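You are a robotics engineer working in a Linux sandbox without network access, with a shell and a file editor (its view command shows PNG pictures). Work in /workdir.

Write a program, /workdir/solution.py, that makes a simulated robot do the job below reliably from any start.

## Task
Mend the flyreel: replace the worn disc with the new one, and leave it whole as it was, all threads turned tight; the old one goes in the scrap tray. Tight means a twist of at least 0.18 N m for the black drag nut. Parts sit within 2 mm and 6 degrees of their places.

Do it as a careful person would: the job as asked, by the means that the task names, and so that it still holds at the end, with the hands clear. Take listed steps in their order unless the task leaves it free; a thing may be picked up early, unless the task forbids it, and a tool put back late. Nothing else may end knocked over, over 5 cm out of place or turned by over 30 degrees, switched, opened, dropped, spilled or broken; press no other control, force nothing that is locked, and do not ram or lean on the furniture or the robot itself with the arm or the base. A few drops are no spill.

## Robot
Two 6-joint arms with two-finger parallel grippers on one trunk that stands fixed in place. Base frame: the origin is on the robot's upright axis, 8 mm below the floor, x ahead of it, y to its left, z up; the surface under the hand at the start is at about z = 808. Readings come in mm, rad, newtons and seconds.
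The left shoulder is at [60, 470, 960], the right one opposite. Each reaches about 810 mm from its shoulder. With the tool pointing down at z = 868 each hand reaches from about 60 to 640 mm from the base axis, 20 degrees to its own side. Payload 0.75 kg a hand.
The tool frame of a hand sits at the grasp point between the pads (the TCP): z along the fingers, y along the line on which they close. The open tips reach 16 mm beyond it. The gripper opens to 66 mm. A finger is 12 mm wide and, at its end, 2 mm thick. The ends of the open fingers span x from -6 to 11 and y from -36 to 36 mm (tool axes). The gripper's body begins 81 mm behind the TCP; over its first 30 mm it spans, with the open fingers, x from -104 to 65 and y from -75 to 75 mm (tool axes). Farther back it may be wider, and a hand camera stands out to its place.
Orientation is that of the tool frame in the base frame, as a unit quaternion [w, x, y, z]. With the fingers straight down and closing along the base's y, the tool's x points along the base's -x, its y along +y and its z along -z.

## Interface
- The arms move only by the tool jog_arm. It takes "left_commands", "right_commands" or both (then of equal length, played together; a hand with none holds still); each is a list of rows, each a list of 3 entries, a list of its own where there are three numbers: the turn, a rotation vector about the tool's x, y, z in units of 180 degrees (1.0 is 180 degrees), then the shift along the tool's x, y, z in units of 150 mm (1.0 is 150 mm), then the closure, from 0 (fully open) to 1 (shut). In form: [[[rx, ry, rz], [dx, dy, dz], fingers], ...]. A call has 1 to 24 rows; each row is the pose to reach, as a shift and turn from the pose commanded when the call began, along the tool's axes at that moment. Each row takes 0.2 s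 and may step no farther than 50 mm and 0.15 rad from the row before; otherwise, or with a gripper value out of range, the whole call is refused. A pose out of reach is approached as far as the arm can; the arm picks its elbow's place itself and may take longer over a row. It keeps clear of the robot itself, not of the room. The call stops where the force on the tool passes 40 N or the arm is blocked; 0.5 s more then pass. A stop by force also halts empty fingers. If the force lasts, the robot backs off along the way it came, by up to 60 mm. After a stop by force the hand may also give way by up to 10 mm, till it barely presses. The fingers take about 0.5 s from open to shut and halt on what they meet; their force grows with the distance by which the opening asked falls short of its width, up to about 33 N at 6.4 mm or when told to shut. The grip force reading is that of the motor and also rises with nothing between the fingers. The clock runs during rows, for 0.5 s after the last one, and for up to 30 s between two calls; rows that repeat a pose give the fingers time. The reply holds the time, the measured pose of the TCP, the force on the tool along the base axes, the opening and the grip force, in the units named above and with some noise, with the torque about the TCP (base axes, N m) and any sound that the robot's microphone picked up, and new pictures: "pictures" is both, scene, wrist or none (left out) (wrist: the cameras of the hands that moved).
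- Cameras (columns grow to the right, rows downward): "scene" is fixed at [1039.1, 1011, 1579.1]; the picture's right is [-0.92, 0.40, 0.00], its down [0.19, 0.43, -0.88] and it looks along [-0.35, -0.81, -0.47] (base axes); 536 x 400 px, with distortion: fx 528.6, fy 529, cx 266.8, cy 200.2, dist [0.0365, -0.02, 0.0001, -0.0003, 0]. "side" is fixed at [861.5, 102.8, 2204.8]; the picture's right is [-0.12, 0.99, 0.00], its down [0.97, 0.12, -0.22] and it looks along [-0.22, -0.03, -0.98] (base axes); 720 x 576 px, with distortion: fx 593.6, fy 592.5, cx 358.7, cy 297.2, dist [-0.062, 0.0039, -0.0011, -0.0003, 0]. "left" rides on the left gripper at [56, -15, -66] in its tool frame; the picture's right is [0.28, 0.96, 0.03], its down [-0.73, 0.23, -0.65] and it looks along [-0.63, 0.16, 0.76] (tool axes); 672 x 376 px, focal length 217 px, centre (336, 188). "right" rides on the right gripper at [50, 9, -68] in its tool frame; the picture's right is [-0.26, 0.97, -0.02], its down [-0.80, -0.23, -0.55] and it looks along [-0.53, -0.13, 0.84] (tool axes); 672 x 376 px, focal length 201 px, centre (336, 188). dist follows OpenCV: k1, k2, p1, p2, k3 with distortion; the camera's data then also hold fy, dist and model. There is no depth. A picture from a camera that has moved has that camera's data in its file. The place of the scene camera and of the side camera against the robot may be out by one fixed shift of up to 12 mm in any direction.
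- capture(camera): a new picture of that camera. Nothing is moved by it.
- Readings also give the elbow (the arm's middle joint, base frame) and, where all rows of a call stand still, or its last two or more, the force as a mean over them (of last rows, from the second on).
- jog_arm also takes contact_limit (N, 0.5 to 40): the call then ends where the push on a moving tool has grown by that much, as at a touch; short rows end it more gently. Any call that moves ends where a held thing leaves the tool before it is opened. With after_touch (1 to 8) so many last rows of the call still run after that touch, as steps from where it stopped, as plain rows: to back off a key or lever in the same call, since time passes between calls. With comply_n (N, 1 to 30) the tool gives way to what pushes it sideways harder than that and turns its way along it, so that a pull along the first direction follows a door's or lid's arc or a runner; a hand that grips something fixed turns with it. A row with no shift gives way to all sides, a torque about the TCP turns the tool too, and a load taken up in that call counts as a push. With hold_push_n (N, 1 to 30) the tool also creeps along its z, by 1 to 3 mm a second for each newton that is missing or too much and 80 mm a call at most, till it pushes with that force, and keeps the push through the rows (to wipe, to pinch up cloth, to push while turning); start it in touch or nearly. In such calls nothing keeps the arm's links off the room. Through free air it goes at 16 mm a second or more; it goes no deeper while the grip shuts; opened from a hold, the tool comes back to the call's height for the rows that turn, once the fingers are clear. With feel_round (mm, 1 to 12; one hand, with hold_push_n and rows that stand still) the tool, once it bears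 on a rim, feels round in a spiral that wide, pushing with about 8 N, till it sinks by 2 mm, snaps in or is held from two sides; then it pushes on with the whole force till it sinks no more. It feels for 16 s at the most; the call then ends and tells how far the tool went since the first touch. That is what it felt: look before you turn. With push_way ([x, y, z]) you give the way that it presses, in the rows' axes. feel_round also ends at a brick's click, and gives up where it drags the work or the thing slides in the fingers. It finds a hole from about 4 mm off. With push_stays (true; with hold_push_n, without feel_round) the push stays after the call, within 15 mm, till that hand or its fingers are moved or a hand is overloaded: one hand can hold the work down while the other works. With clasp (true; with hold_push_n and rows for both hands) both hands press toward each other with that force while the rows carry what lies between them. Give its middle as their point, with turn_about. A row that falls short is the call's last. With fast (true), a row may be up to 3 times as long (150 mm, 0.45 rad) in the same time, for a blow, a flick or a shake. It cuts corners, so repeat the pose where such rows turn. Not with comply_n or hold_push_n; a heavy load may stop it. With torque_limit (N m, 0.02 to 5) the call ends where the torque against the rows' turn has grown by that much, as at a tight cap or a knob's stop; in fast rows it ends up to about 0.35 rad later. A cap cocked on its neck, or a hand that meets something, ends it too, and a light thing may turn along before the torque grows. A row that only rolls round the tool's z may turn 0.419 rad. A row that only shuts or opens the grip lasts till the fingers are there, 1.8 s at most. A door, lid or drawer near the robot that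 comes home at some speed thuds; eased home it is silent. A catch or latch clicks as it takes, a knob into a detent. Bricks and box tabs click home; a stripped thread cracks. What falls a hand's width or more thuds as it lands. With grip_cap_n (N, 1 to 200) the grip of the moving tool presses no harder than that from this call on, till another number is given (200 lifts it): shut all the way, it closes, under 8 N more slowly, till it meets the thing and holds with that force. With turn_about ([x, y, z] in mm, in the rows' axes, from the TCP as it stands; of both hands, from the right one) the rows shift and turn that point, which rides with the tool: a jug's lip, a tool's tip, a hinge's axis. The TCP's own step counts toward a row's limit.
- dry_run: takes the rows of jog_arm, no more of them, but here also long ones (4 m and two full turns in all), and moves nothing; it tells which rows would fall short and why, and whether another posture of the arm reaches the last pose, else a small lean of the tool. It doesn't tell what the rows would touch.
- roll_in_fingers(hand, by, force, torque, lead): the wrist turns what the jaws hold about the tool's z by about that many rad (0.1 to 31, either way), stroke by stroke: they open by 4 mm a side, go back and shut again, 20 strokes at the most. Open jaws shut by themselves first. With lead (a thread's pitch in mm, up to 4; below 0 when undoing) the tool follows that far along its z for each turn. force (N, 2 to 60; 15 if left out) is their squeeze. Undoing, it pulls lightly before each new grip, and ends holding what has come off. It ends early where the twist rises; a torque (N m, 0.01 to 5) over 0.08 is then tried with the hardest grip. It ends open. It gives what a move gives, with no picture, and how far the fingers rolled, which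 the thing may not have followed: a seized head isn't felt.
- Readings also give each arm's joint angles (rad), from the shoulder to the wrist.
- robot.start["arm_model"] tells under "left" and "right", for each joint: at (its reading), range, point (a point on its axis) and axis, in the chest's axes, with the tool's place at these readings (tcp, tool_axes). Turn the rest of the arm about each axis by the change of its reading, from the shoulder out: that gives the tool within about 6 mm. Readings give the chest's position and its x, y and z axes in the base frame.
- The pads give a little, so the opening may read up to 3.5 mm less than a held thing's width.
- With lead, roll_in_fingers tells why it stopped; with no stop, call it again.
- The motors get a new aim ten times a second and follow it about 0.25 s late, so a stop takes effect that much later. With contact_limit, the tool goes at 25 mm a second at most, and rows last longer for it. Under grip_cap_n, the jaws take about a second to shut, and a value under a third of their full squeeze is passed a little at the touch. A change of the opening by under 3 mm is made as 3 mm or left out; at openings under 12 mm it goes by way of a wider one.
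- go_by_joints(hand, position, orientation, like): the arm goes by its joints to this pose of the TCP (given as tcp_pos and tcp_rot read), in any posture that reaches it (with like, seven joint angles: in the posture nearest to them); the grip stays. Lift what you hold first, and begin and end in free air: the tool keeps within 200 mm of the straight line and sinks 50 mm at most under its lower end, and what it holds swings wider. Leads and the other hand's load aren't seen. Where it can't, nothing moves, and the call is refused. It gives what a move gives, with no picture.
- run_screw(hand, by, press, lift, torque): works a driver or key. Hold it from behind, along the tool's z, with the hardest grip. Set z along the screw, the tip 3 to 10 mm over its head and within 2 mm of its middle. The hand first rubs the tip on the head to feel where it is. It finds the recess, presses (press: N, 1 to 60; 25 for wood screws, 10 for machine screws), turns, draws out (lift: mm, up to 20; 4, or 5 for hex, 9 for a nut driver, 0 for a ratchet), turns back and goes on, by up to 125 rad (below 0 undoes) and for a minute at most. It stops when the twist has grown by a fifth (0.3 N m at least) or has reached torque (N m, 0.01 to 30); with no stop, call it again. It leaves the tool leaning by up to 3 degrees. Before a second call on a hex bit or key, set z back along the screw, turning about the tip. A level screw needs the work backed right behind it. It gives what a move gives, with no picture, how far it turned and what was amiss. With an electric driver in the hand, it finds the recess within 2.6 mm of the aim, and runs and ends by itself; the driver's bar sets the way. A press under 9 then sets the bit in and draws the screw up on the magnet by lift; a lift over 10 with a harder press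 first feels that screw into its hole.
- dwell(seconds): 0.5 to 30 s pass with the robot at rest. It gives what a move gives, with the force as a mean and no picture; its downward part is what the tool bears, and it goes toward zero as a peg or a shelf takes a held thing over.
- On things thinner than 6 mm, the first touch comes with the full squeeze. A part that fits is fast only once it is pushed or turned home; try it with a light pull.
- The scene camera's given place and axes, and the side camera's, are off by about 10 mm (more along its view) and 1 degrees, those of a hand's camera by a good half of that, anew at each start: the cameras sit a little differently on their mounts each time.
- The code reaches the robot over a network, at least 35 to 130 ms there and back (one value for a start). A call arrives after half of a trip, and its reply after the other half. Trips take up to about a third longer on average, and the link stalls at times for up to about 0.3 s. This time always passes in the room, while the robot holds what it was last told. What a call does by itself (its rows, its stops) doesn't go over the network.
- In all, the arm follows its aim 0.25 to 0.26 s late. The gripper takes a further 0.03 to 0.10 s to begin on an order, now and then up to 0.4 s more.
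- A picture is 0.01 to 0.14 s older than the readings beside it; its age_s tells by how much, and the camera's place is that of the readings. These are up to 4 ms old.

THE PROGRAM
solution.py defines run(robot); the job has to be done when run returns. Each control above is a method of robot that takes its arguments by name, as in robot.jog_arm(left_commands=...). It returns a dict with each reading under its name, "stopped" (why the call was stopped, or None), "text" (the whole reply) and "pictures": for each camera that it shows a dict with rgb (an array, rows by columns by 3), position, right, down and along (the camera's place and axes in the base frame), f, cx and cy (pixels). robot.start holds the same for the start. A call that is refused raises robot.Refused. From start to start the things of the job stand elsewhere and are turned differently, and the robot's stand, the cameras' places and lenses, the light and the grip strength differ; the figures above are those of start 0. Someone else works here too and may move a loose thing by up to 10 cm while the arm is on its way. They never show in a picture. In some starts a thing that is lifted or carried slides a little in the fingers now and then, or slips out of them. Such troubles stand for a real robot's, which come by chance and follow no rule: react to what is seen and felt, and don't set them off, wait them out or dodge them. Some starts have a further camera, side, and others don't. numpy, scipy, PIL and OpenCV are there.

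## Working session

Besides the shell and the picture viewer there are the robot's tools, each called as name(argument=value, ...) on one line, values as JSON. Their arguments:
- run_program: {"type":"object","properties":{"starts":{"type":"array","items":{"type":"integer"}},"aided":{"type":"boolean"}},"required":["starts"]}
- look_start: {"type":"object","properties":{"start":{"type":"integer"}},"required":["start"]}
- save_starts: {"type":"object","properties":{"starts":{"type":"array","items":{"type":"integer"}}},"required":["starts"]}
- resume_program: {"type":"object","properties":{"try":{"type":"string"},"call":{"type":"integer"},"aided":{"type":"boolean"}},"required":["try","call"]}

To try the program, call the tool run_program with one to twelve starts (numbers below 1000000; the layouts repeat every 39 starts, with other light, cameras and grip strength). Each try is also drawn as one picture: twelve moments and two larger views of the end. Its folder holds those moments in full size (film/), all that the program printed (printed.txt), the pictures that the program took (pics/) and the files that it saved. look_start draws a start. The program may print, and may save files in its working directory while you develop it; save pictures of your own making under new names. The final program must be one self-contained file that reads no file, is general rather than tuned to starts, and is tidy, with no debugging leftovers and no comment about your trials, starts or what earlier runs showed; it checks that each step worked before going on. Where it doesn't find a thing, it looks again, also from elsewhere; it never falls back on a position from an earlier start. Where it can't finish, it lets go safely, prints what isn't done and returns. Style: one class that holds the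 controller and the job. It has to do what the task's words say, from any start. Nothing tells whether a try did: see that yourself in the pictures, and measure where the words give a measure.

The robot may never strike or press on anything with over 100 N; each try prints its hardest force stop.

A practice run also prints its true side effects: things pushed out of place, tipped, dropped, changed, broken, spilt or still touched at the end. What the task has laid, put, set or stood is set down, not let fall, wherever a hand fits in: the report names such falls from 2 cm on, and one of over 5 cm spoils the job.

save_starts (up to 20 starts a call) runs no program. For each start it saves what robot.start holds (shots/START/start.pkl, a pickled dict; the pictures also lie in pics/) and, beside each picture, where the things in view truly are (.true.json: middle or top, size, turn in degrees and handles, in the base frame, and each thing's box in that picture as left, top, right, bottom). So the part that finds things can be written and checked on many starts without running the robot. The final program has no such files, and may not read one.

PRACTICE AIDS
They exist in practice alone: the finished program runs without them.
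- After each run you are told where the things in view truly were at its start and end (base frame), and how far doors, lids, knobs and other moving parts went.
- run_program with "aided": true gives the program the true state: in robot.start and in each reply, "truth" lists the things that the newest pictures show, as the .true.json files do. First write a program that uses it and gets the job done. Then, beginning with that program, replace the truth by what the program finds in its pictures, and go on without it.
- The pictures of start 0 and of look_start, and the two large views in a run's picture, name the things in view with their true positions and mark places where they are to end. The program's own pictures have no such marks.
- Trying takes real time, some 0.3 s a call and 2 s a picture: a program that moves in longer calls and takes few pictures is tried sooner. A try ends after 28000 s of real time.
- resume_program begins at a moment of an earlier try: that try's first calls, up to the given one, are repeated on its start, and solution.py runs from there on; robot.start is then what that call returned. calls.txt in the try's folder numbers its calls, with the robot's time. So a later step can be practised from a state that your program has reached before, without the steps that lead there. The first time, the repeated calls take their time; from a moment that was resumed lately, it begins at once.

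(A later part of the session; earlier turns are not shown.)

View /workdir/v/a.png

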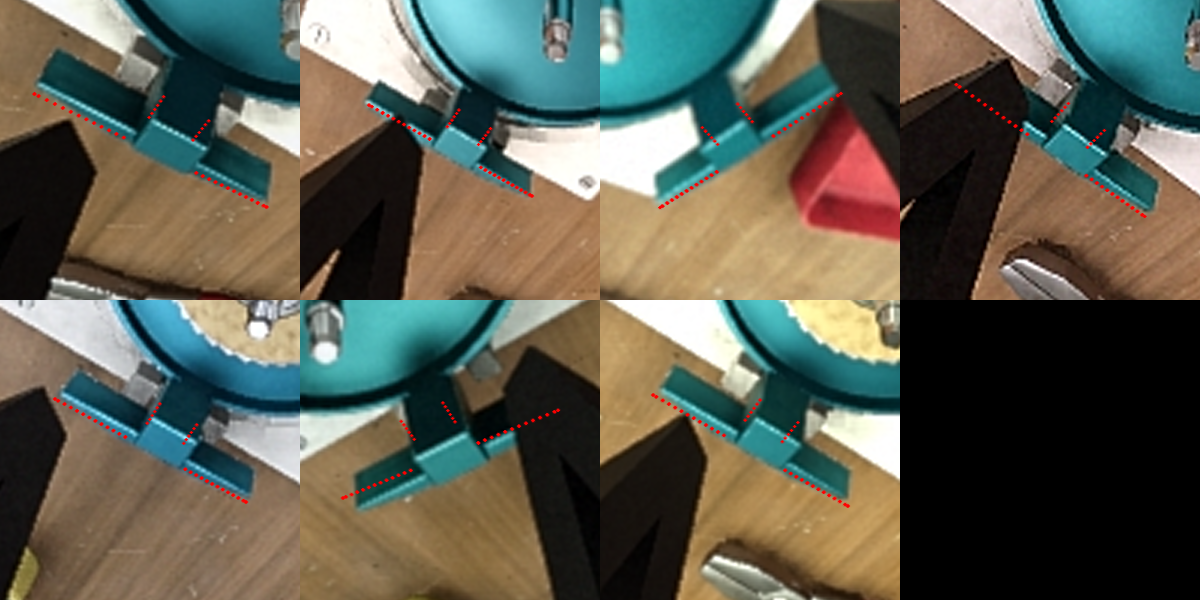

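```bash
cd /workdir; cat mk.sh; wc -l dev/head.py dev/body.py dev/trace.py; cat dev/head.py
```

```text
cd /workdir
case "$1" in
final) cat dev/head.py dev/body.py > solution.py;;
exp) cat dev/head.py dev/body.py dev/trace.py dev/resume.py dev/exp.py > solution.py;;
*) cat dev/head.py dev/body.py dev/trace.py > solution.py;;
esac
python -c "import solution"
  380 dev/head.py
  800 dev/body.py
   70 dev/trace.py
 1250 total
"""Replace the worn drag disc of a fly reel.

Lengths are in mm, angles in rad, and poses are 4 x 4 matrices in the base frame.
A part's frame lies in the middle of its underside, with z along its bore.
Parts are found by fitting their outlines to the pictures of the hand cameras.
"""
from itertools import permutations
from types import SimpleNamespace as Bag

import cv2
import numpy as np
from numpy.linalg import inv, norm
from scipy.optimize import least_squares
from scipy.spatial.transform import Rotation

UP = np.array([0.0, 0.0, 1.0])
DOWN = np.diag([-1.0, 1.0, -1.0])  # tool axes with the fingers pointing down
JOINTS = [0, 1, 3, 4, 5, 6]  # the joint readings that move
PLAY = np.array([3, 15, 8, 2, 2, 2]) * 1e-3  # how far friction holds a moving joint behind its aim
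TIP = 15.5  # from the TCP to the fingertips
HAND = 200.0  # from the wrist to the TCP
REACH = 590.0  # from the shoulder to the wrist, short of a straight elbow
MOST_LEAN = 0.33  # of the fingers, while they carry a part
STROKE = 2.85  # the wrist rolls this far to either side
JIG = 6.0  # thickness of the plate under the reel
SPINDLE = 57.2  # height of the spindle's tip over that plate
NUT_HOME = 47.6  # height of the tight nut over that plate
PITCH = 1.0  # of the nut's thread
TIGHT = 0.25  # N m: the 0.18 that are asked for, and a margin
TRAY = (96, 120, 23)  # the scrap tray's width, length and height
CELL = 2.0  # the map of the bench: size of a cell, and the cells' x and y
MAP = np.stack(np.meshgrid(np.arange(120, 720, CELL), np.arange(-520, 520, CELL)), -1)


# ---------------------------------------------------------------- geometry

def rot(vector):
    return cv2.Rodrigues(np.asarray(vector, float))[0]


def frame(position=(0, 0, 0), axes=np.eye(3)):
    pose = np.eye(4)
    pose[:3, :3], pose[:3, 3] = axes, position
    return pose


def apply(pose, points):
    return np.asarray(points, float) @ pose[:3, :3].T + pose[:3, 3]


def step(motion):
    """The pose of a shift and a rotation vector."""
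    return frame(motion[:3], rot(motion[3:]))


def twist(pose):
    """The shift and the rotation vector of a pose."""
    return np.r_[pose[:3, 3], Rotation.from_matrix(pose[:3, :3]).as_rotvec()]


def gap(start, end):
    """The shift and the turn from one pose to another, along the base axes."""
    return twist(frame(end[:3, 3] - start[:3, 3], end[:3, :3] @ start[:3, :3].T))


def raised(pose, height):
    return frame(height * UP) @ pose


def bearing(vector):
    return np.arctan2(vector[1], vector[0])


def wrap(angle):
    return (angle + np.pi) % (2 * np.pi) - np.pi


def upright(pose):
    return frame(pose[:3, 3], rot(bearing(pose[:, 0]) * UP))


def tilt(pose):
    return np.arccos(np.clip(pose[2, 2], -1, 1))


def square_axes(axes):
    return Rotation.from_matrix(np.array(axes).T).as_matrix()


def forward(arm, joints):
    """The tool's pose and the Jacobian at these joint angles."""
    pose, axes, points = np.eye(4), [], []
    for axis, point, angle in zip(arm.axes, arm.points, joints - arm.at):
        axes.append(pose[:3, :3] @ axis)
        points.append(apply(pose, point))
        turn = rot(axis * angle)
        pose = pose @ frame(point - turn @ point, turn)
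    pose = pose @ arm.home
    return pose, np.vstack([np.cross(axes, pose[:3, 3] - points).T, np.transpose(axes)])


def inverse(arm, goal, joints, frozen=(), lever=200.0):
    """The joint angles that come nearest to a pose; a turn counts as at that lever."""
    joints, weight = np.array(joints, float), np.repeat([1.0, lever], 3)
    for _ in range(60):
        pose, jacobian = forward(arm, joints)
        jacobian = jacobian * weight[:, None]
        jacobian[:, list(frozen)] = 0
        change = np.linalg.solve(jacobian.T @ jacobian + np.eye(6), jacobian.T @ (weight * gap(pose, goal)))
        joints += change * min(1, 0.3 / (np.abs(change).max() + 1e-12))
        joints[2] = max(joints[2], 0.25)
        if np.abs(change).max() < 1e-5:
            break
    return joints


def posture(arm, point, lean=0.0, roll=0.0):
    """The tool at a point, its fingers leaning away from the shoulder, the wrist rolled."""
    return frame(point, rot(bearing(point - arm.shoulder) * UP) @ rot([0, -lean, 0]) @ rot(roll * UP) @ DOWN)


def stretch(arm, pose):
    """How far the wrist is from the shoulder."""
    return norm(apply(pose, [0, 0, -HAND]) - arm.shoulder)


def least_lean(arm, points, reach=REACH):
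    """The least lean of the fingers at which the TCP gets to these points."""
    way = np.asarray(points) - arm.shoulder
    far = norm(way, axis=-1)
    angle = np.arcsin(np.clip((far ** 2 + HAND ** 2 - reach ** 2) / (2 * HAND * far), -1, 1))
    return np.maximum(angle + np.arcsin(way[..., 2] / far), 0)


# ---------------------------------------------------------------- shapes

def circle(radius, z, count, x=0.0, y=0.0):
    """Points of a level circle, each with its tangent."""
    angle = (np.arange(count) + 0.5) * 2 * np.pi / count
    cos, sin = np.cos(angle), np.sin(angle)
    return np.c_[x + radius * cos, y + radius * sin, np.full(count, z), -sin, cos, np.zeros(count)]


def segment(start, end, count):
    """Points of a straight edge, each with its tangent."""
    way = end - start
    return np.c_[start + way * (np.arange(count)[:, None] + 0.5) / count, np.tile(way / norm(way), (count, 1))]


def shape(curves, solids=(), scale=1.0, knurled=False):
    """Edges, and the upright cylinders (x, y, radius, bottom, top) that may hide them.

    Of the knurled black nut only a rough outline shows, against a lighter and warmer ground.
    """
    edges = np.vstack(curves)
    edges[:, :3] *= scale
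    return Bag(edges=edges, solids=scale * np.array(solids, float), knurled=knurled)


def spool_shape(scale):
    curves = [circle(45.3, 27.7, 90), circle(5.6, 46, 14, 37.6)]
    for k in range(24):
        ring, hole = (25.67, 4.5) if k % 2 else (37.6, 3.55)
        if k % 12:
            curves.append(circle(hole, 27.7, 9, ring * np.cos(k * np.pi / 12), ring * np.sin(k * np.pi / 12)))
    return shape(curves, [(0, 0, 15.5, 27.7, 38.9), (0, 0, 13.3, 38.9, 58), (37.6, 0, 5.5, 27.7, 46)], scale)


def disc_shape(scale):
    return shape([circle(30.9, 3.5, 80), circle(16.1, 3.5, 40), circle(9.7, 16, 30)], [(0, 0, 9.8, 0, 16)], scale)


def nut_shape(scale):
    return shape([circle(12.92, 17.5, 70), circle(12.72, 6.3, 50)], [(0, 0, 12.6, 6.3, 17.5)], scale, True)


def housing_shape(scale):
    return shape([circle(49.1, 11, 100), circle(47.1, 11, 60), circle(2.07, 57.2, 12)], (), scale)


def finger_shape():
    curves = []
    for side in (-1, 1):
        near, far, outer = np.array([[7.9, 33, 15], [-1.4, 33, 15], [7.9, 35.6, 15]]) * [1, side, 1]
        curves += [segment(near, far, 12), segment(far, far + [-9.6, side * 2.45, -30], 24),
                   segment(outer, outer + [5.7, side * 9.6, -25], 24)]
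    return shape(curves)


# ---------------------------------------------------------------- pictures

def edge_grain(lab):
    """The direction along the edge at each pixel, its angle doubled; short where there is no edge."""
    soft = cv2.GaussianBlur(lab, (0, 0), 0.8)
    across, down = cv2.Sobel(soft, cv2.CV_32F, 1, 0) / 8, cv2.Sobel(soft, cv2.CV_32F, 0, 1) / 8
    grain = np.dstack([(down ** 2 - across ** 2).sum(2), -2 * (across * down).sum(2)])
    return grain / (norm(grain, axis=2, keepdims=True) + 9)


def make_view(picture):
    """A picture with its colours, the directions of its edges and its camera."""
    lab = cv2.cvtColor(picture["rgb"].astype(np.float32) / 255, cv2.COLOR_RGB2Lab)
    return Bag(rgb=picture["rgb"], lab=cv2.GaussianBlur(lab, (0, 0), 0.6),
               grain=edge_grain(lab), clear=np.ones(lab.shape[:2], np.float32),
               focal=picture["f"], centre=np.array([picture["cx"], picture["cy"]]) - 0.5,
               pose=frame(picture["position"], square_axes([picture[k] for k in ("right", "down", "along")])))


def pixels(view, points):
    return view.centre + view.focal * points[..., :2] / np.maximum(points[..., 2:], 1)


def sample(image, places):
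    places = places.astype(np.float32)
    return cv2.remap(image, places[..., 0], places[..., 1], cv2.INTER_LINEAR)


def mask_fingers(view, mount, width):
    """Mark the fingers and the picture's border as showing nothing."""
    hull = np.array([[-2, 0, 16], [8.5, 0, 16], [-2, 3.5, 16], [8.5, 3.5, 16], [-27, 5, -60], [26, 3, -60],
                     [-27, 48, -60], [26, 48, -60], [27, 75, -50], [0, 75, -80]]) + [0, width / 2, 0]
    for side in (-1, 1):
        corners = pixels(view, apply(inv(mount), hull * [1, side, 1])).clip(-9000, 9000)
        cv2.fillConvexPoly(view.clear, cv2.convexHull(corners.round().astype(np.int32)), 0)
    view.clear = cv2.erode(view.clear, np.ones((7, 7)), borderType=cv2.BORDER_CONSTANT, borderValue=0)
    view.grain *= view.clear[..., None]


def facing(pose, form):
    """The edges of a shape, posed in the camera's frame, that it does not hide itself."""
    eye = inv(pose)[:3, 3]
    rays = form.edges[:, :3] - eye
    climb = np.where(np.abs(rays[:, 2]) < 1e-6, 1e-6, rays[:, 2])
    hidden = np.zeros(len(rays), bool)
    for x, y, radius, bottom, top in form.solids:
        span = np.outer([bottom + 0.05 - eye[2], top - 0.05 - eye[2]], 1 / climb)
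        first, last = np.sort(span.clip(0, 2 if form.knurled else 1), 0)
        origin = eye[:2] - [x, y]
        nearest = np.clip(-(rays[:, :2] @ origin) / ((rays[:, :2] ** 2).sum(1) + 1e-9), first, last)
        hidden |= (last > first) & (norm(origin + nearest[:, None] * rays[:, :2], axis=1) < radius - 0.02)
    return form.edges[~hidden]


def project(view, pose, edges):
    """Edge points in the camera's frame, their pixels and their tangents in the picture."""
    points = apply(pose, edges[:, :3])
    places = pixels(view, points)
    tangents = pixels(view, points + 0.1 * edges[:, 3:] @ pose[:3, :3].T) - places
    return points, places, tangents / (norm(tangents, axis=1, keepdims=True) + 1e-9)


def doubled(tangents):
    """Directions with their angle doubled, so that their sign does not count."""
    return np.c_[tangents[:, 0] ** 2 - tangents[:, 1] ** 2, 2 * tangents[:, 0] * tangents[:, 1]]


def grid(across, height):
    """Shifts that fill these bounds, the sparser the wider they are."""
    line = np.linspace(-across, across, 2 * int(2.3 * np.sqrt(across)) + 1)
    heights = np.linspace(-height, height, 2 * int(height / 4) + 1) if height >= 4 else [0]
    return np.stack(np.meshgrid(line, line, heights), -1).reshape(-1, 3)


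def search(view, pose, form, shifts, turns=((0, 0, 0),)):
    """Of these shifts and turns of a pose in the camera's frame, the one that lies best on edges."""
    grain, best = cv2.GaussianBlur(view.grain, (0, 0), 1.5), []
    for turn in turns:
        turned = frame(axes=rot(turn))
        edges = facing(pose @ turned, form)
        points, _, tangents = project(view, pose @ turned, edges)
        found = sample(grain, pixels(view, (points + (shifts @ pose[:3, :3].T)[:, None]).astype(np.float32)))
        score = found.reshape(len(shifts), -1) @ doubled(tangents).ravel() / len(edges)
        best.append((score.max(), pose @ frame(shifts[score.argmax()]) @ turned))
    return max(best, key=lambda entry: entry[0])[1]


def refine(view, pose, form, doubt, expected=None):
    """Pull a shape onto the edges near it; doubt tells how far it may be from the expected pose."""
    expected = pose if expected is None else expected
    prior = np.diag(1 / np.square(doubt))
    for reach in (4, 3, 2, 2, 1.5, 1.5):
        edges = facing(pose, form)
        edges = edges[sample(view.clear, project(view, pose, edges)[1][None])[0] > 0.9]
        if len(edges) < 12:
            return Bag(pose=pose, share=0.0, seen=0.0)
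        points, places, tangents = project(view, pose, edges)
        normals = np.c_[tangents[:, 1], -tangents[:, 0]]
        offsets = np.arange(-reach - 1, reach + 1.01, 0.25)
        colours = sample(view.lab, places[:, None] + normals[:, None] * offsets[:, None])
        jumps, offsets = colours[:, 8:] - colours[:, :-8], offsets[5:-5]
        jumps = jumps @ [-0.8, -0.2, -0.55] if form.knurled else norm(jumps, axis=2)
        peaks = jumps[:, 1:-1] * (jumps[:, 1:-1] >= jumps[:, 2:]) * (jumps[:, 1:-1] > jumps[:, :-2])
        pick = (peaks * np.exp(-0.5 * (offsets / reach) ** 2)).argmax(1)
        error = offsets[pick]
        grain = sample(view.grain, (places + normals * error[:, None])[None])[0]
        usable = peaks[np.arange(len(pick)), pick] > 6
        usable &= (grain * doubled(tangents)).sum(1) > (0.3 if form.knurled else 0.7) * norm(grain, axis=1)
        slope = view.focal / points[:, 2:] * np.c_[normals, -(normals * points[:, :2]).sum(1) / points[:, 2]]
        slope = slope @ pose[:3, :3]
        jacobian, change = np.c_[slope, np.cross(edges[:, :3], slope)], np.zeros(6)
        back = prior @ twist(inv(pose) @ expected)
        for spread in reach / np.arange(1, 5):
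            weight = usable / (1 + ((error - jacobian @ change) / spread) ** 2) ** 2 / max(spread, 0.5) ** 2
            information = jacobian.T @ (weight[:, None] * jacobian)
            change = np.linalg.solve(information + prior, jacobian.T @ (weight * error) + back)
        pose = pose @ step(change)
    matched = usable & (np.abs(error - jacobian @ change) < 0.8 + 0.15 * form.knurled * view.focal / points[:, 2])
    return Bag(pose=pose, information=information, share=matched.mean(), seen=len(edges) / len(facing(pose, form)))


def top_view(view, height):
    """The colours of the map's cells at a height, and how steeply each is seen (0: not at all)."""
    rays = apply(inv(view.pose), np.dstack([MAP, np.full(MAP.shape[:2], height)]))
    places = pixels(view, rays)
    steep = (view.pose[2, 3] - height) / norm(rays, axis=2)
    return sample(view.lab, places), steep * (sample(view.clear, places) > 0.9) * (steep > 0.45)


def steepest(layers, otherwise):
    """Join the (values, steepness) maps of several views."""
    values, steep = np.array(layers).swapaxes(0, 1)
    return np.where(steep.max(0) > 0, np.take_along_axis(values, steep.argmax(0)[None], 0)[0], otherwise)


def round_things(view, height, radii, count):
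    """The places where a view shows concentric level circles best."""
    colours, steep = top_view(view, height)
    grain = edge_grain(colours) * (steep > 0)[..., None]
    x, y = CELL * np.mgrid[-28:29, -28:29][::-1]
    rings = sum(np.exp(-0.5 * ((np.hypot(x, y) - radius) / 1.8) ** 2) for radius in radii)
    angle = 2 * np.arctan2(y, x)
    score = -sum(cv2.filter2D(grain[..., k], -1, rings * wave(angle) / rings.sum()) for k, wave in enumerate((np.cos, np.sin)))
    peaks = np.where(score == cv2.dilate(score, np.ones((15, 15))), score, 0).ravel()
    return [MAP.reshape(-1, 2)[k] for k in np.argsort(-peaks)[:count] if peaks[k] > 0.1]


def rough_cells(views, height):
    """The map's cells that are unseen or lie on the border of something."""
    layers = []
    for view in views:
        colours, steep = top_view(view, height)
        plain = cv2.medianBlur((colours * [1.5, 2, 2] + [0, 100, 80]).clip(0, 255).astype(np.uint8), 7)
        spread = cv2.morphologyEx(plain, cv2.MORPH_GRADIENT, np.ones((5, 5))).astype(float)
        layers.append((norm(spread, axis=2), cv2.erode(steep, np.ones((9, 9)))))
    spread = steepest(layers, 255)
    _, labels = cv2.connectedComponents((spread > 23).astype(np.uint8))
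    return np.isin(labels, labels[spread > 34])


def redness(lab):
    return 66 * (lab[..., 1] - 0.3 * lab[..., 2]) / (np.maximum(lab[..., 0], 30) + 16)


def match_tray(views, height, last=None):
    """The best pose of the red tray, how much of it is in view, and how much of that fits."""
    layers = []
    for view in views:
        colours, steep = top_view(view, height + TRAY[2])
        layers.append((np.sign(redness(colours) - view.arm.red_level), steep))
    red = steepest(layers, 0).astype(np.float32)
    x, y = CELL * np.mgrid[-48:49, -48:49][::-1]
    best = []
    for yaw in np.radians(np.arange(0, 180, 4)) + (0 if last is None else bearing(last[:, 0])):
        outside = np.maximum(np.abs(x * np.cos(yaw) + y * np.sin(yaw)) - TRAY[0] / 2,
                             np.abs(y * np.cos(yaw) - x * np.sin(yaw)) - TRAY[1] / 2)
        pattern = (np.clip(-outside / 4, -1, 1) * (outside < 12)).astype(np.float32)
        score = cv2.filter2D(red, -1, pattern, borderType=cv2.BORDER_CONSTANT)
        if last is not None:
            score -= np.minimum(2 * norm(MAP - last[:2, 3], axis=2), 50)
        best.append((score.max(), np.unravel_index(score.argmax(), score.shape), yaw, pattern))
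    _, (row, column), yaw, pattern = max(best, key=lambda entry: entry[0])
    votes = np.pad(red, 48)[row:row + 97, column:column + 97] * pattern
    inside = votes[pattern > 0]
    return Bag(pose=frame([*MAP[row, column], height], rot(yaw * UP)), seen=inside.sum() / pattern[pattern > 0].sum(),
               share=min(votes.sum() / (np.abs(votes).sum() + 1), inside.sum() / (np.abs(inside).sum() + 1)))


def weights(information, floor):
    """The matrix that scales a fit's error to standard deviations, none better than floor."""
    return np.linalg.cholesky(inv(inv(information + 1e-6 * np.eye(6)) + np.diag(np.square(floor)))).T
```

```bash
cd /workdir; sed -n 1,520p dev/body.py
```

```text
class ReelMender:
    """Drives the two arms and does the job."""

    def __init__(self, robot):
        self.robot = robot
        self.arms = [self.make_arm("left", 1), self.make_arm("right", -1)]
        self.read(robot.start)
        for arm in self.arms:
            arm.command = arm.joints
            arm.mount = arm.given_mount = inv(arm.pose) @ make_view(robot.start["pictures"][arm.name]).pose
        self.main = self.busy = self.arms[0]  # the arm nearer to the reel, and the arm at work
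        self.bench = 800.0  # height of the bench, rough until the cameras are calibrated
        self.home = None  # the foot of the spindle as it was found, with x toward the crank knob
        self.tray = None
        self.friction = 0.0  # of the main arm's last joint, N m
        self.parts = [Bag(name=name, pose=None, fallen=False) for name in ("reel", "spool", "drag nut", "worn disc", "new disc")]
        self.reel, self.spool, self.nut, self.worn, self.new = self.parts
        self.set_scale(1.02)

    def make_arm(self, name, side):
        model, chest = self.robot.start["arm_model"][name], np.array(self.robot.start["chest position"])
        axes, points = np.array(model["axis"])[JOINTS], np.array(model["point"])[JOINTS] + chest
        return Bag(name=name, side=side, at=np.array(model["at"])[JOINTS], points=points, shoulder=points[1],
                   axes=axes / norm(axes, axis=1, keepdims=True),
                   home=frame(model["tcp"] + chest, square_axes(model["tool_axes"])),
                   offset=np.zeros(6),  # true joint angles less their readings
                   sag=np.array([0, 0.01, 0, 0, 0, 0]),  # where the joints would rest without friction, less their command
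                   closure=0.0, held=None, views=[], sightings=[], fingers=None)

    def set_scale(self, scale):
        """Size the parts: outer radius, height, width and TCP height of the grip, height of the seat."""
        self.scale = scale
        disc = (disc_shape, 34, 16, 20, 20.8, 4, 3.5, (32.3, 16.1))
        sizes = [(housing_shape, 49, SPINDLE, 7, 30, 0, 11, (49,)), (spool_shape, 45.5, 46, 30.4, 45, 9, 27.7, (45.3,)),
                 (nut_shape, 13.5, 18.2, 26, 21, 52.3, 13, (14,)), disc, disc]
        for part, (form, *lengths, rings) in zip(self.parts, sizes):
            part.radius, part.height, part.width, part.grasp, part.seat, part.ring_height = scale * np.array(lengths)
            part.form, part.rings = form(scale), scale * np.array(rings)

    # ------------------------------------------------------------ motion

    def read(self, reply):
        """Take in the readings; the tool's pose sharpens the rounded joint angles."""
        self.reply = reply
        weight = 1 / np.repeat([0.08, 0.001], 3)
        for arm in self.arms:
            joints = np.array(reply[arm.name + "_joint angles"])[JOINTS]
            pose, jacobian = forward(arm, joints)
            axes = Rotation.from_quat(np.roll(reply[arm.name + "_tcp_rot"], -1)).as_matrix()
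            error, jacobian = weight * gap(pose, frame(reply[arm.name + "_tcp_pos"], axes)), weight[:, None] * jacobian
            arm.joints = joints + np.linalg.solve(jacobian.T @ jacobian + np.eye(6) / 5e-4 ** 2, jacobian.T @ error)
            arm.pose = forward(arm, arm.joints + arm.offset)[0]
            arm.width = reply[arm.name + "_width"]

    def jog(self, arm, motions, command, **options):
        """Play rows of shifts and turns that end at these commanded joint angles; False if cut short."""
        rows = [[list(motion[3:] / np.pi), list(motion[:3] / 150), arm.closure] for motion in motions]
        self.read(self.robot.jog_arm(**{arm.name + "_commands": rows}, **options))
        stopped = self.reply["stopped"] or ""
        arm.command = arm.joints if stopped else command
        if arm.held and ("left the tool" in stopped or arm.width < arm.held.width / 2):
            part, arm.held = arm.held, None
            part.pose, part.fallen = self.resting(part, arm.pose @ part.in_hand), True
            raise InterruptedError(f"the {part.name} slipped out of the fingers")
        if "left the tool" in stopped:
            raise InterruptedError("the fingers slid off")
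        return not stopped

    def steer(self, arm, aims):
        """Give the joints one aim after another; False if cut short."""
        rows = [arm.command]
        for joints in aims - arm.sag:
            row = gap(forward(arm, rows[-1])[0], forward(arm, joints)[0])
            rows.extend(np.linspace(rows[-1], joints, 2 + int(max(norm(row[:3]) / 45, norm(row[3:]) / 0.135)))[1:])
        for k in range(0, len(rows) - 1, 24):
            origin, batch = inv(forward(arm, rows[k])[0]), rows[k + 1:k + 25]
            if not self.jog(arm, [twist(origin @ forward(arm, joints)[0]) for joints in batch], batch[-1]):
                return False
        return True

    def follow(self, arm, path, touch=False, lead=1.0):
        """Go through joint angles, with each aim led by that share of the joint's play."""
        start = last = arm.joints
        lag, aims = (arm.command + arm.sag - start).clip(-KEEP * PLAY, KEEP * PLAY), []
        for joints in path:
            lag = np.where(np.abs(joints - last) > 3e-4, np.sign(joints - last) * lead * PLAY, lag)
            last = joints
            aims.append(joints + lag)
        done = self.steer(arm, aims)
        if done and not touch:
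            moved = (arm.joints - start) * np.sign(lag) > 0.003
            arm.sag += GAIN * moved * (arm.joints + np.sign(lag) * PLAY - aims[-1]).clip(-0.02, 0.02)
        return done

    def move(self, arm, goal, pace=25.0, touch=False):
        """Go in a straight line, by pace mm a row."""
        start, origin = arm.joints + arm.offset, arm.pose[:3, 3]
        heading = bearing(goal[:3, 3] - arm.shoulder)
        swing = wrap(heading - bearing(origin - arm.shoulder)) * arm.axes[0, 2]
        end = inverse(arm, goal, np.r_[start[0] + swing, start[1:5], wrap(bearing(-goal[:, 0]) - heading) * self.spin(arm)])
        count = int(np.ceil(max(norm(goal[:3, 3] - origin) / pace, (norm(end[3:] - start[3:]) + abs(swing)) / 0.12,
                                norm(gap(arm.pose, goal)[3:]) / 0.09, 1)))
        path = []
        for share in np.arange(1, count + 1) / count:
            joints = start + share * (end - start)
            pose = frame(origin + share * (goal[:3, 3] - origin), forward(arm, joints)[0][:3, :3])
            path.append(inverse(arm, pose, joints) - arm.offset)
        return self.follow(arm, path, touch)

    @staticmethod
    def spin(arm):
        """1 if the last joint turns a hand that points down anticlockwise, else -1."""
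        return -np.sign(arm.axes[5] @ arm.home[:3, 2])

    def settle(self, arm, goal, across=0.9, along=2.0, tries=6):
        """Close in on a pose, by the wrist where that will do, since it sticks least."""
        def near(error, share=1.0):
            return norm(error[:2]) < across * share ** 3 and abs(error[2]) < along * share and norm(error[3:]) < 0.025 * share

        for _ in range(tries):
            error = gap(arm.pose, goal)
            if near(error):
                break
            if norm(error[:3]) > 10 or norm(error[3:]) > 0.06:
                self.move(arm, goal, 10)
                continue
            for frozen in ((0, 1, 2), (1, 2), (1,), ()):
                joints = inverse(arm, goal, arm.joints + arm.offset, frozen, 40)
                if near(gap(forward(arm, joints)[0], goal), 0.8):
                    break
            self.follow(arm, [arm.joints + SHARE * (joints - arm.offset - arm.joints)], lead=LEAD)

    def lower(self, arm, goal, push=2):
        """Go down to a pose or onto what is in the way; returns the height that is left."""
        for more in (0, 3, 6):
            self.move(arm, raised(goal, -push - more), 5, touch=True)
            if arm.pose[2, 3] < goal[2, 3] + 1.2:
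                break
        return arm.pose[2, 3] - goal[2, 3]

    def rise(self, arm, height):
        """Go straight up till the TCP is that high; at the end of its reach the hand draws in."""
        goal = raised(arm.pose, height + 3 - arm.pose[2, 3])
        while stretch(arm, goal) > REACH + 11:
            goal[:2, 3] += 0.002 * (arm.shoulder - goal[:3, 3])[:2]
        for _ in range(3):
            if arm.pose[2, 3] < height - 2:
                self.move(arm, goal, 8)

    def travel(self, arm, goal):
        """Go to a pose over the top of all that lies between."""
        start, way = arm.pose[:2, 3], (goal - arm.pose)[:2, 3]
        top = self.bench + 36
        for part in self.parts:
            if part.pose is not None and part is not arm.held:
                nearest = start + way * np.clip((part.pose[:2, 3] - start) @ way / (way @ way + 1e-9), 0, 1)
                if norm(part.pose[:2, 3] - nearest) < part.radius + 55:
                    top = max(top, part.pose[2, 3] + part.height)
        height = top + 11 + (norm(arm.held.in_hand[:3, 3]) if arm.held else TIP + 8)
        self.rise(arm, height)
        if abs(self.wrist(arm)) > 1:
            self.roll(arm, -self.wrist(arm))
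        over = raised(goal, max(height - goal[2, 3], 0))
        if not (self.move(arm, over) or self.move(arm, over, 10)):
            raise InterruptedError(f"the {arm.name} arm was stopped on its way")
        if height > goal[2, 3] + 2:
            self.settle(arm, over, 3, 8)
            self.move(arm, goal, 10)

    def roll(self, arm, angle, pace=0.35, **options):
        """Turn the last joint alone, anticlockwise as seen from above; False if cut short."""
        motions = np.linspace(0, np.r_[0, 0, 0, 0, 0, -angle], 2 + int(abs(angle) / pace))[1:]
        return self.jog(arm, motions, arm.command - motions[-1] * self.spin(arm), **options)

    def wrist(self, arm):
        return arm.joints[5] * self.spin(arm)

    def grip(self, arm, width):
        """Set the opening, after taking the strain out of the joints."""
        self.steer(arm, [arm.joints])
        arm.held, arm.closure = None, float(np.clip(1 - width / 66, 0, 1))
        self.jog(arm, [np.zeros(6)], arm.command)

    def park(self, arm):
        goal = frame([230, 400 * arm.side, self.bench + 270], DOWN)
        if norm(gap(arm.pose, goal)[:3]) > 40:
            self.travel(arm, goal)

    def call_in(self, arm):
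        """Make room for an arm."""
        self.park(self.arms[arm is self.arms[0]])
        self.busy = arm

    # ------------------------------------------------------------ seeing

    def look(self, arm):
        view = make_view(self.robot.capture(camera=arm.name)["pictures"][arm.name])
        view.arm, view.joints = arm, inverse(arm, view.pose @ inv(arm.given_mount), arm.joints)
        view.pose = forward(arm, view.joints + arm.offset)[0] @ arm.mount
        mask_fingers(view, arm.mount, arm.width)
        return view

    def survey(self, arm, out=130):
        """Look over this arm's half of the bench from high up."""
        self.call_in(arm)
        arm.views = []
        for x, lean in ((250, 0.0), (350, 0.09), (400, 0.31)):
            self.travel(arm, frame([x, out * arm.side, self.bench + 280], rot([0, -lean, 0]) @ DOWN))
            if arm.closure:
                self.grip(arm, 66)
            arm.views.append(self.look(arm))
        arm.red_level = np.percentile(np.concatenate([redness(view.lab)[view.clear > 0] for view in arm.views]), 80) + 11

    @staticmethod
    def fit(view, form, pose, across, height, lean, turns=((0, 0, 0),)):
        """Fit a shape whose pose is known within these bounds."""
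        expected = inv(view.pose) @ pose
        start = search(view, expected, form, grid(across, height), turns)
        found = refine(view, start, form, [across, across, height, lean, lean, 0.2], frame(expected[:3, 3], start[:3, :3]))
        found.relative, found.pose = found.pose, view.pose @ found.pose
        return found

    def find_knob(self, view, pose):
        """The spool's pose turned by whole holes so that its x points at the black crank knob."""
        poses = [pose @ frame(axes=rot(k * np.pi / 6 * UP)) for k in range(12)]
        places = pixels(view, np.array([apply(inv(view.pose) @ p, self.scale * circle(2, 35, 6, 37.6)[:, :3]) for p in poses]))
        colours = sample(view.lab, places).mean(1)
        shade = colours[:, 0] + norm(colours[:, 1:], axis=1) + 200 * (sample(view.clear, places).min(1) < 0.9)
        return poses[shade.argmin()] if shade.min() < 50 else pose

    def scan(self, views, part, height):
        """The best match for a part that lies anywhere in these views at about that height."""
        turns = np.outer(np.radians(np.arange(-15, 15, 5)) if part is self.spool else [0], UP)
        others = [other.pose for other in self.parts if other is not part and other.pose is not None and other.width == part.width]
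        best = Bag(merit=0.55, pose=None)
        for view in views:
            for place in round_things(view, height + part.ring_height, part.rings, 4):
                found = self.fit(view, part.form, frame([*place, height]), 6, 1 if part is self.nut else 10, 0.03, turns)
                found.merit, found.view = found.share * min(1, found.seen / 0.8), view
                if found.merit > best.merit and all(norm(other[:2, 3] - place) > 30 for other in others):
                    best = found
        if part is self.spool and best.pose is not None:
            return self.find_knob(best.view, best.pose)
        return best.pose

    def surveys(self):
        """The last views of the bench, then new ones from other places."""
        for out in (None, 130, 20, 260):
            for arm in self.arms if out else ():
                self.survey(arm, out)
            yield self.arms[0].views + self.arms[1].views

    def hunt(self, part):
        """Search the whole bench for a part."""
        for count, views in enumerate(self.surveys()):
            pose = self.scan(views, part, self.bench + 5 * (part is not self.nut)) if count or part.pose is None else None
            if pose is not None:
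                part.pose = pose
                return
        raise RuntimeError(f"the {part.name} is nowhere to be seen")

    def hunt_tray(self):
        for count, views in enumerate(self.surveys()):
            found = match_tray(views, self.bench)
            if found.share > 0.6 and found.seen > 0.5 and (count or self.tray is None):
                self.tray = found.pose
                return
        raise RuntimeError("the scrap tray is nowhere to be seen")

    def calibrate(self, arm):
        """Look at the spool from several sides, and at the fingers, to learn where camera and hand truly are."""
        self.call_in(arm)
        pictures = []
        for roll, lean, back, side in ((0, 0.35, 120, 0), (1, 0.26, 80, -25), (1.75, 0.44, 85, 0),
                                       (0, 0.52, 80, 30), (-0.9, 0.17, 72, 10), (-1.75, 0.35, 85, 0)):
            flange = apply(self.spool.pose, self.spool.ring_height * UP)
            poses = [posture(arm, flange, lean + more, roll * arm.side) @ frame([-8, -side * arm.side, -back - 60 * more])
                     for more in np.arange(0, 0.6, 0.05)]
            self.move(arm, next((pose for pose in poses if stretch(arm, pose) < REACH - 10), poses[-1]))
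            view = self.look(arm)
            pictures.append(view.rgb)
            turns = np.outer(np.radians([-10, -5, 0, 5, 10]), UP)
            found = self.fit(view, self.spool.form, self.spool.pose, 15 if arm.sightings else 51, 12, 0.1, turns)
            found = self.fit(view, self.spool.form, found.pose, 3, 5, 0.1)
            if found.share > 0.6 and found.seen > 0.5:
                found.relative[:3, 3] /= self.scale
                arm.sightings.append((view.joints, found.relative, weights(found.information, np.repeat([0.3, 0.003], 3))))
                self.adjust()
        if len(arm.sightings) < 4:
            raise InterruptedError(f"the {arm.name} camera did not make out the spool")
        still = np.dstack([np.median(pictures, 0).max(2)] * 3)
        view = make_view(dict(self.robot.start["pictures"][arm.name], rgb=still))
        view.pose = arm.mount
        found = self.fit(view, finger_shape(), np.eye(4), 4, 6, 0.007)
        if found.share > 0.6:
            arm.fingers = (found.relative, weights(found.information, [0.3, 0.3, 0.5, 0.005, 0.005, 0.005]))
            self.adjust()

    def adjust(self):
        """Find the joints' offsets, the cameras' mounts and the spool's pose and size that suit all sightings."""
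        doubt = np.r_[[0.01, 0.008, 0.012, 0.03, 0.03, 0.06, 4, 4, 7, 0.007, 0.007, 0.007] * 2, 60, 60, 60, 0.3, 0.03]
        origin = upright(self.spool.pose)

        def misfit(guess):
            values, errors = guess * doubt, [guess]
            self.spool.pose, self.scale = origin @ step(np.r_[values[24:27], 0, 0, values[27]]), 1.02 + values[28]
            for arm, own in zip(self.arms, values[:24].reshape(2, 12)):
                arm.offset, arm.mount = own[:6], arm.given_mount @ step(own[6:])
                for joints, relative, weight in arm.sightings:
                    seen = forward(arm, joints + arm.offset)[0] @ arm.mount @ frame(relative[:3, 3] * self.scale, relative[:3, :3])
                    errors.append(weight @ twist(inv(seen) @ self.spool.pose))
                if arm.fingers:
                    errors.append(arm.fingers[1] @ twist(inv(arm.mount @ arm.fingers[0])))
            return np.concatenate(errors)

        misfit(least_squares(misfit, np.zeros(29), method="lm", max_nfev=150).x)
        self.set_scale(self.scale)
        self.read(self.reply)
        for view in self.arms[0].views + self.arms[1].views:
            view.pose = forward(view.arm, view.joints + view.arm.offset)[0] @ view.arm.mount

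    def measure(self, view, part, across=9):
        """Renew a part's pose from a close view; False if it is not there."""
        turns = np.outer(np.radians([-10, -5, 0, 5, 10, 15]) if part is self.spool else [0], UP)
        height, lean = (0.3, 0.003) if part is self.nut else (4, 0.015)
        found = self.fit(view, part.form, upright(part.pose), across, height, lean, turns)
        if found.share > 0.5 and found.seen > 0.4:
            part.pose = found.pose
            return True
        return False

    def hover(self, arm, point):
        """Go over a point with the empty hand and look down."""
        self.call_in(arm)
        self.travel(arm, posture(arm, point, least_lean(arm, point)))
        if arm.closure:
            self.grip(arm, 66)
        return self.look(arm)

    def look_around(self, arm, place):
        """Views to all sides from over a place."""
        point, views = np.r_[place[:2], self.bench + 160], []
        self.travel(arm, posture(arm, point, least_lean(arm, point)))
        for roll in (2, -2, 0):
            self.roll(arm, roll - self.wrist(arm))
            views.append(self.look(arm))
        return views

    def locate(self, arm, part):
        """Look at a part from close by; if it is not there, find it and return False."""
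        view = self.hover(arm, part.pose[:3, 3] + (part.grasp + 50) * UP)
        if self.measure(view, part):
            if part is self.spool:
                part.pose = self.find_knob(view, part.pose)
            return True
        pose = self.scan(self.look_around(arm, part.pose[:3, 3]), part, self.bench)
        if pose is None:
            self.hunt(part)
        else:
            part.pose = pose
        return False

    def sight_reel(self, view):
        """Renew the reel's pose, by the spool if that covers it."""
        covered = self.on_spindle(self.spool)
        if not self.measure(view, self.spool if covered else self.reel):
            raise InterruptedError("the reel is not where it was")
        if covered:
            self.reel.pose = self.spool.pose @ frame(-self.spool.seat * UP)

    def gauge_nut(self, view):
        """The height of the nut on the spindle, as it would be on a reel of nominal size; NaN if it is not on it."""
        self.sight_reel(view)
        rim = Bag(edges=self.nut.form.edges[:70], solids=self.nut.form.solids, knurled=True)
        foot = inv(view.pose) @ self.reel.pose
        foot = foot @ frame(axes=rot(bearing(inv(foot)[:, 3]) * UP))
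        found = max((refine(view, foot @ frame(height * self.scale * UP), rim, [0.02, 0.5, 3, 1e-3, 1e-3, 1e-3])
                     for height in np.arange(47, 58, 2)), key=lambda entry: entry.share)
        colours = sample(view.lab, pixels(view, apply(found.pose, self.scale * circle(7, 18, 12)[:, :3]))[None])[0]
        if found.share < 0.3 or np.median(norm(colours[:, 1:], axis=1)) > 20:
            return np.nan
        self.nut.pose = view.pose @ found.pose
        return (inv(self.reel.pose) @ self.nut.pose)[2, 3] / self.scale

    def on_spindle(self, part):
        return norm((part.pose - self.reel.pose)[:2, 3]) < 9

    def in_tray(self, places, margin):
        return (np.abs((places - self.tray[:2, 3]) @ self.tray[:2, :2]) < np.array(TRAY[:2]) / 2 + margin).all(-1)

    def resting(self, part, pose):
        """Where a part comes to rest if it is let go at this pose."""
        if norm((pose - self.reel.pose)[:2, 3]) < 9:
            return frame(apply(self.reel.pose, part.seat * UP), upright(pose)[:3, :3])
        return frame([*pose[:2, 3], self.bench + 4 * self.in_tray(pose[:2, 3], 0)], upright(pose)[:3, :3])

    def place_of(self, part):
        """Where a part has been put: on the "reel", in the "tray", on the "bench", or None of these."""
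        if part.fallen:
            return None
        if self.on_spindle(part):
            return "reel" if (part.pose - self.home)[2, 3] < part.seat + (4 if part is self.spool else 12) else None
        if self.in_tray(part.pose[:2, 3], part.radius):
            return "tray" if self.in_tray(part.pose[:2, 3], -25) else None
        return "bench" if norm((part.pose - self.home)[:2, 3]) > self.reel.radius + part.radius else None

    # ------------------------------------------------------------ planning

    def lean_for(self, arm, part, places):
        """The lean that lets an arm lift a part clear at these places."""
        height = self.home[2, 3] + SPINDLE * self.scale + 12 + part.grasp
        return least_lean(arm, np.insert(places, 2, height, -1), REACH + 10 * (part is self.nut))

    def carriers(self, part, target):
        """The arm that takes a part to its target, or the two that pass it on by way of the bench."""
        ends = np.array([part.pose[:2, 3], {"tray": self.tray, "reel": self.home, "bench": part.pose}[target][:2, 3]])
        leans = np.array([self.lean_for(arm, part, ends) + 1e-4 * norm(ends - arm.shoulder[:2], axis=1) - 0.06 for arm in self.arms])
        if part is self.nut and (target == "reel" or self.on_spindle(part)):
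            leans[int(self.main is self.arms[0]), 1] = 9
        if leans.max(1).min() < MOST_LEAN or leans[:, 0].argmin() == leans[:, 1].argmin():
            return [self.arms[leans.max(1).argmin()]]
        return [self.arms[k] for k in leans.argmin(0)]

    def free_spot(self, part, arms):
        """A place on the bare bench that these arms reach, and that leaves room for the parts still to come."""
        rough = rough_cells(self.arms[0].views + self.arms[1].views, self.bench) | self.in_tray(MAP, 6)
        room = CELL * cv2.distanceTransform((~rough).astype(np.uint8), cv2.DIST_L2, 5) + 3
        away = norm(MAP - self.home[:2, 3], axis=2)
        _, areas = cv2.connectedComponents((room > 22).astype(np.uint8))
        room *= np.isin(areas, areas[(away < 140) & (areas > 0)]) & (away > 95)
        wants = [(part, arms)]
        for other, target in zip(self.parts, ("reel", "bench", "bench", "tray", "reel")):
            if other is not part:
                room = np.minimum(room, norm(MAP - other.pose[:2, 3], axis=2) - max(other.radius, 25))
                needed = self.carriers(other, target)
                if len(needed) == 2 or target == "bench" and self.on_spindle(other):
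                    wants.append((other, needed))
        best = Bag(merit=-np.inf)
        for order in permutations(wants):
            left, total = room, 0
            for other, needed in order:
                spare = left - max(other.radius, 28)
                merit = np.interp(spare, [-50, 2, 16], [-5000, 0, 120]) - away
                for arm in needed:
                    lean = self.lean_for(arm, other, MAP) * (2 if other is self.nut else 1)
                    merit -= np.interp(lean, [0, 0.2, MOST_LEAN, 1], [0, 40, 130, 5000])
                    merit -= 10 * np.maximum(280 - norm(MAP - arm.shoulder[:2], axis=2), 0)
                cell = np.unravel_index(merit.argmax(), merit.shape)
                left, total = np.minimum(left, norm(MAP - MAP[cell], axis=2) - max(other.radius, 25)), total + merit[cell]
                if other is part:
                    place, clear = np.r_[MAP[cell], self.bench], spare[cell]
            if total > best.merit:
                best = Bag(merit=total, place=place, clear=clear)
        if best.clear < -5:
            raise InterruptedError(f"there is no room on the bench for the {part.name}")
        return best.place

    # ------------------------------------------------------------ handling

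    def grasp(self, arm, part, lean, roll=0.0):
        """From over a part, take it between the fingers."""
        self.grip(arm, part.width + 14)
        goal = posture(arm, apply(part.pose, (part.grasp + 6 * lean) * UP), lean, roll)
        self.move(arm, raised(goal, 20), 12)
        self.settle(arm, raised(goal, 20), 1.5, 4)
        if not self.measure(self.look(arm), part, 4):
            raise InterruptedError(f"the {part.name} is no longer under the hand")
        goal[:3, 3] = apply(part.pose, (part.grasp + 6 * lean) * UP)
        goal[:2, 3] -= 9 * goal[:2, 2]
        self.move(arm, goal, 6)
        self.settle(arm, goal, 1.2, 1.6, 4)
        self.shut_on(arm, part)
        self.measure(self.look(arm), part, 3)
        arm.held, part.in_hand, part.fallen = part, inv(arm.pose) @ part.pose, False

    def shut_on(self, arm, part):
        self.grip(arm, 0)
        if abs(arm.width - part.width + 0.8) > 2.4:
            self.grip(arm, max(arm.width, part.width) + 14)
            raise InterruptedError(f"the fingers missed the {part.name}")
        part.in_hand = inv(arm.pose) @ part.pose
        part.in_hand[1, 3] = 0
        part.pose = arm.pose @ part.in_hand

    def check_hold(self, arm):
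        """See how the held part sits in the fingers by now; returns the view, with the part masked."""
        part, view = arm.held, self.look(arm)
        height, lean = (0.4, 0.005) if part is self.nut else (2, 0.02)
        found = self.fit(view, part.form, arm.pose @ part.in_hand, 1, height, lean)
        if found.share < 0.75:
            slid = self.fit(view, part.form, arm.pose @ part.in_hand, 7, 8, 0.1, np.outer(np.arange(-4, 5) * 0.08, part.in_hand[1, :3]))
            found = slid if slid.share > found.share + 0.1 else found
        if found.share < 0.45:
            raise InterruptedError(f"the {part.name} has slid in the fingers")
        part.in_hand = inv(arm.pose) @ found.pose
        return view

    @staticmethod
    def holding_at(arm, place):
        """The tool's pose that has the held part at a place, as upright as the arm's reach allows."""
        hand = inv(arm.held.in_hand)
        hand = frame(axes=rot(-bearing(-hand[:, 0]) * UP)) @ hand
        for lean in np.arange(0, 0.3, 0.01):
            pose = frame(place, rot(bearing(place - arm.shoulder) * UP) @ rot([0, -lean, 0])) @ hand
            if stretch(arm, pose) < REACH + 13:
                break
        return pose

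    def release(self, arm):
        part = arm.held
        part.pose = upright(arm.pose @ part.in_hand)
        self.grip(arm, part.width + 14)

    def set_down(self, arm, place):
        """Stand the held part at a place."""
        self.travel(arm, self.holding_at(arm, place + 40 * UP))
        self.check_hold(arm)
        self.settle(arm, self.holding_at(arm, place + 30 * UP), 2, 6)
```

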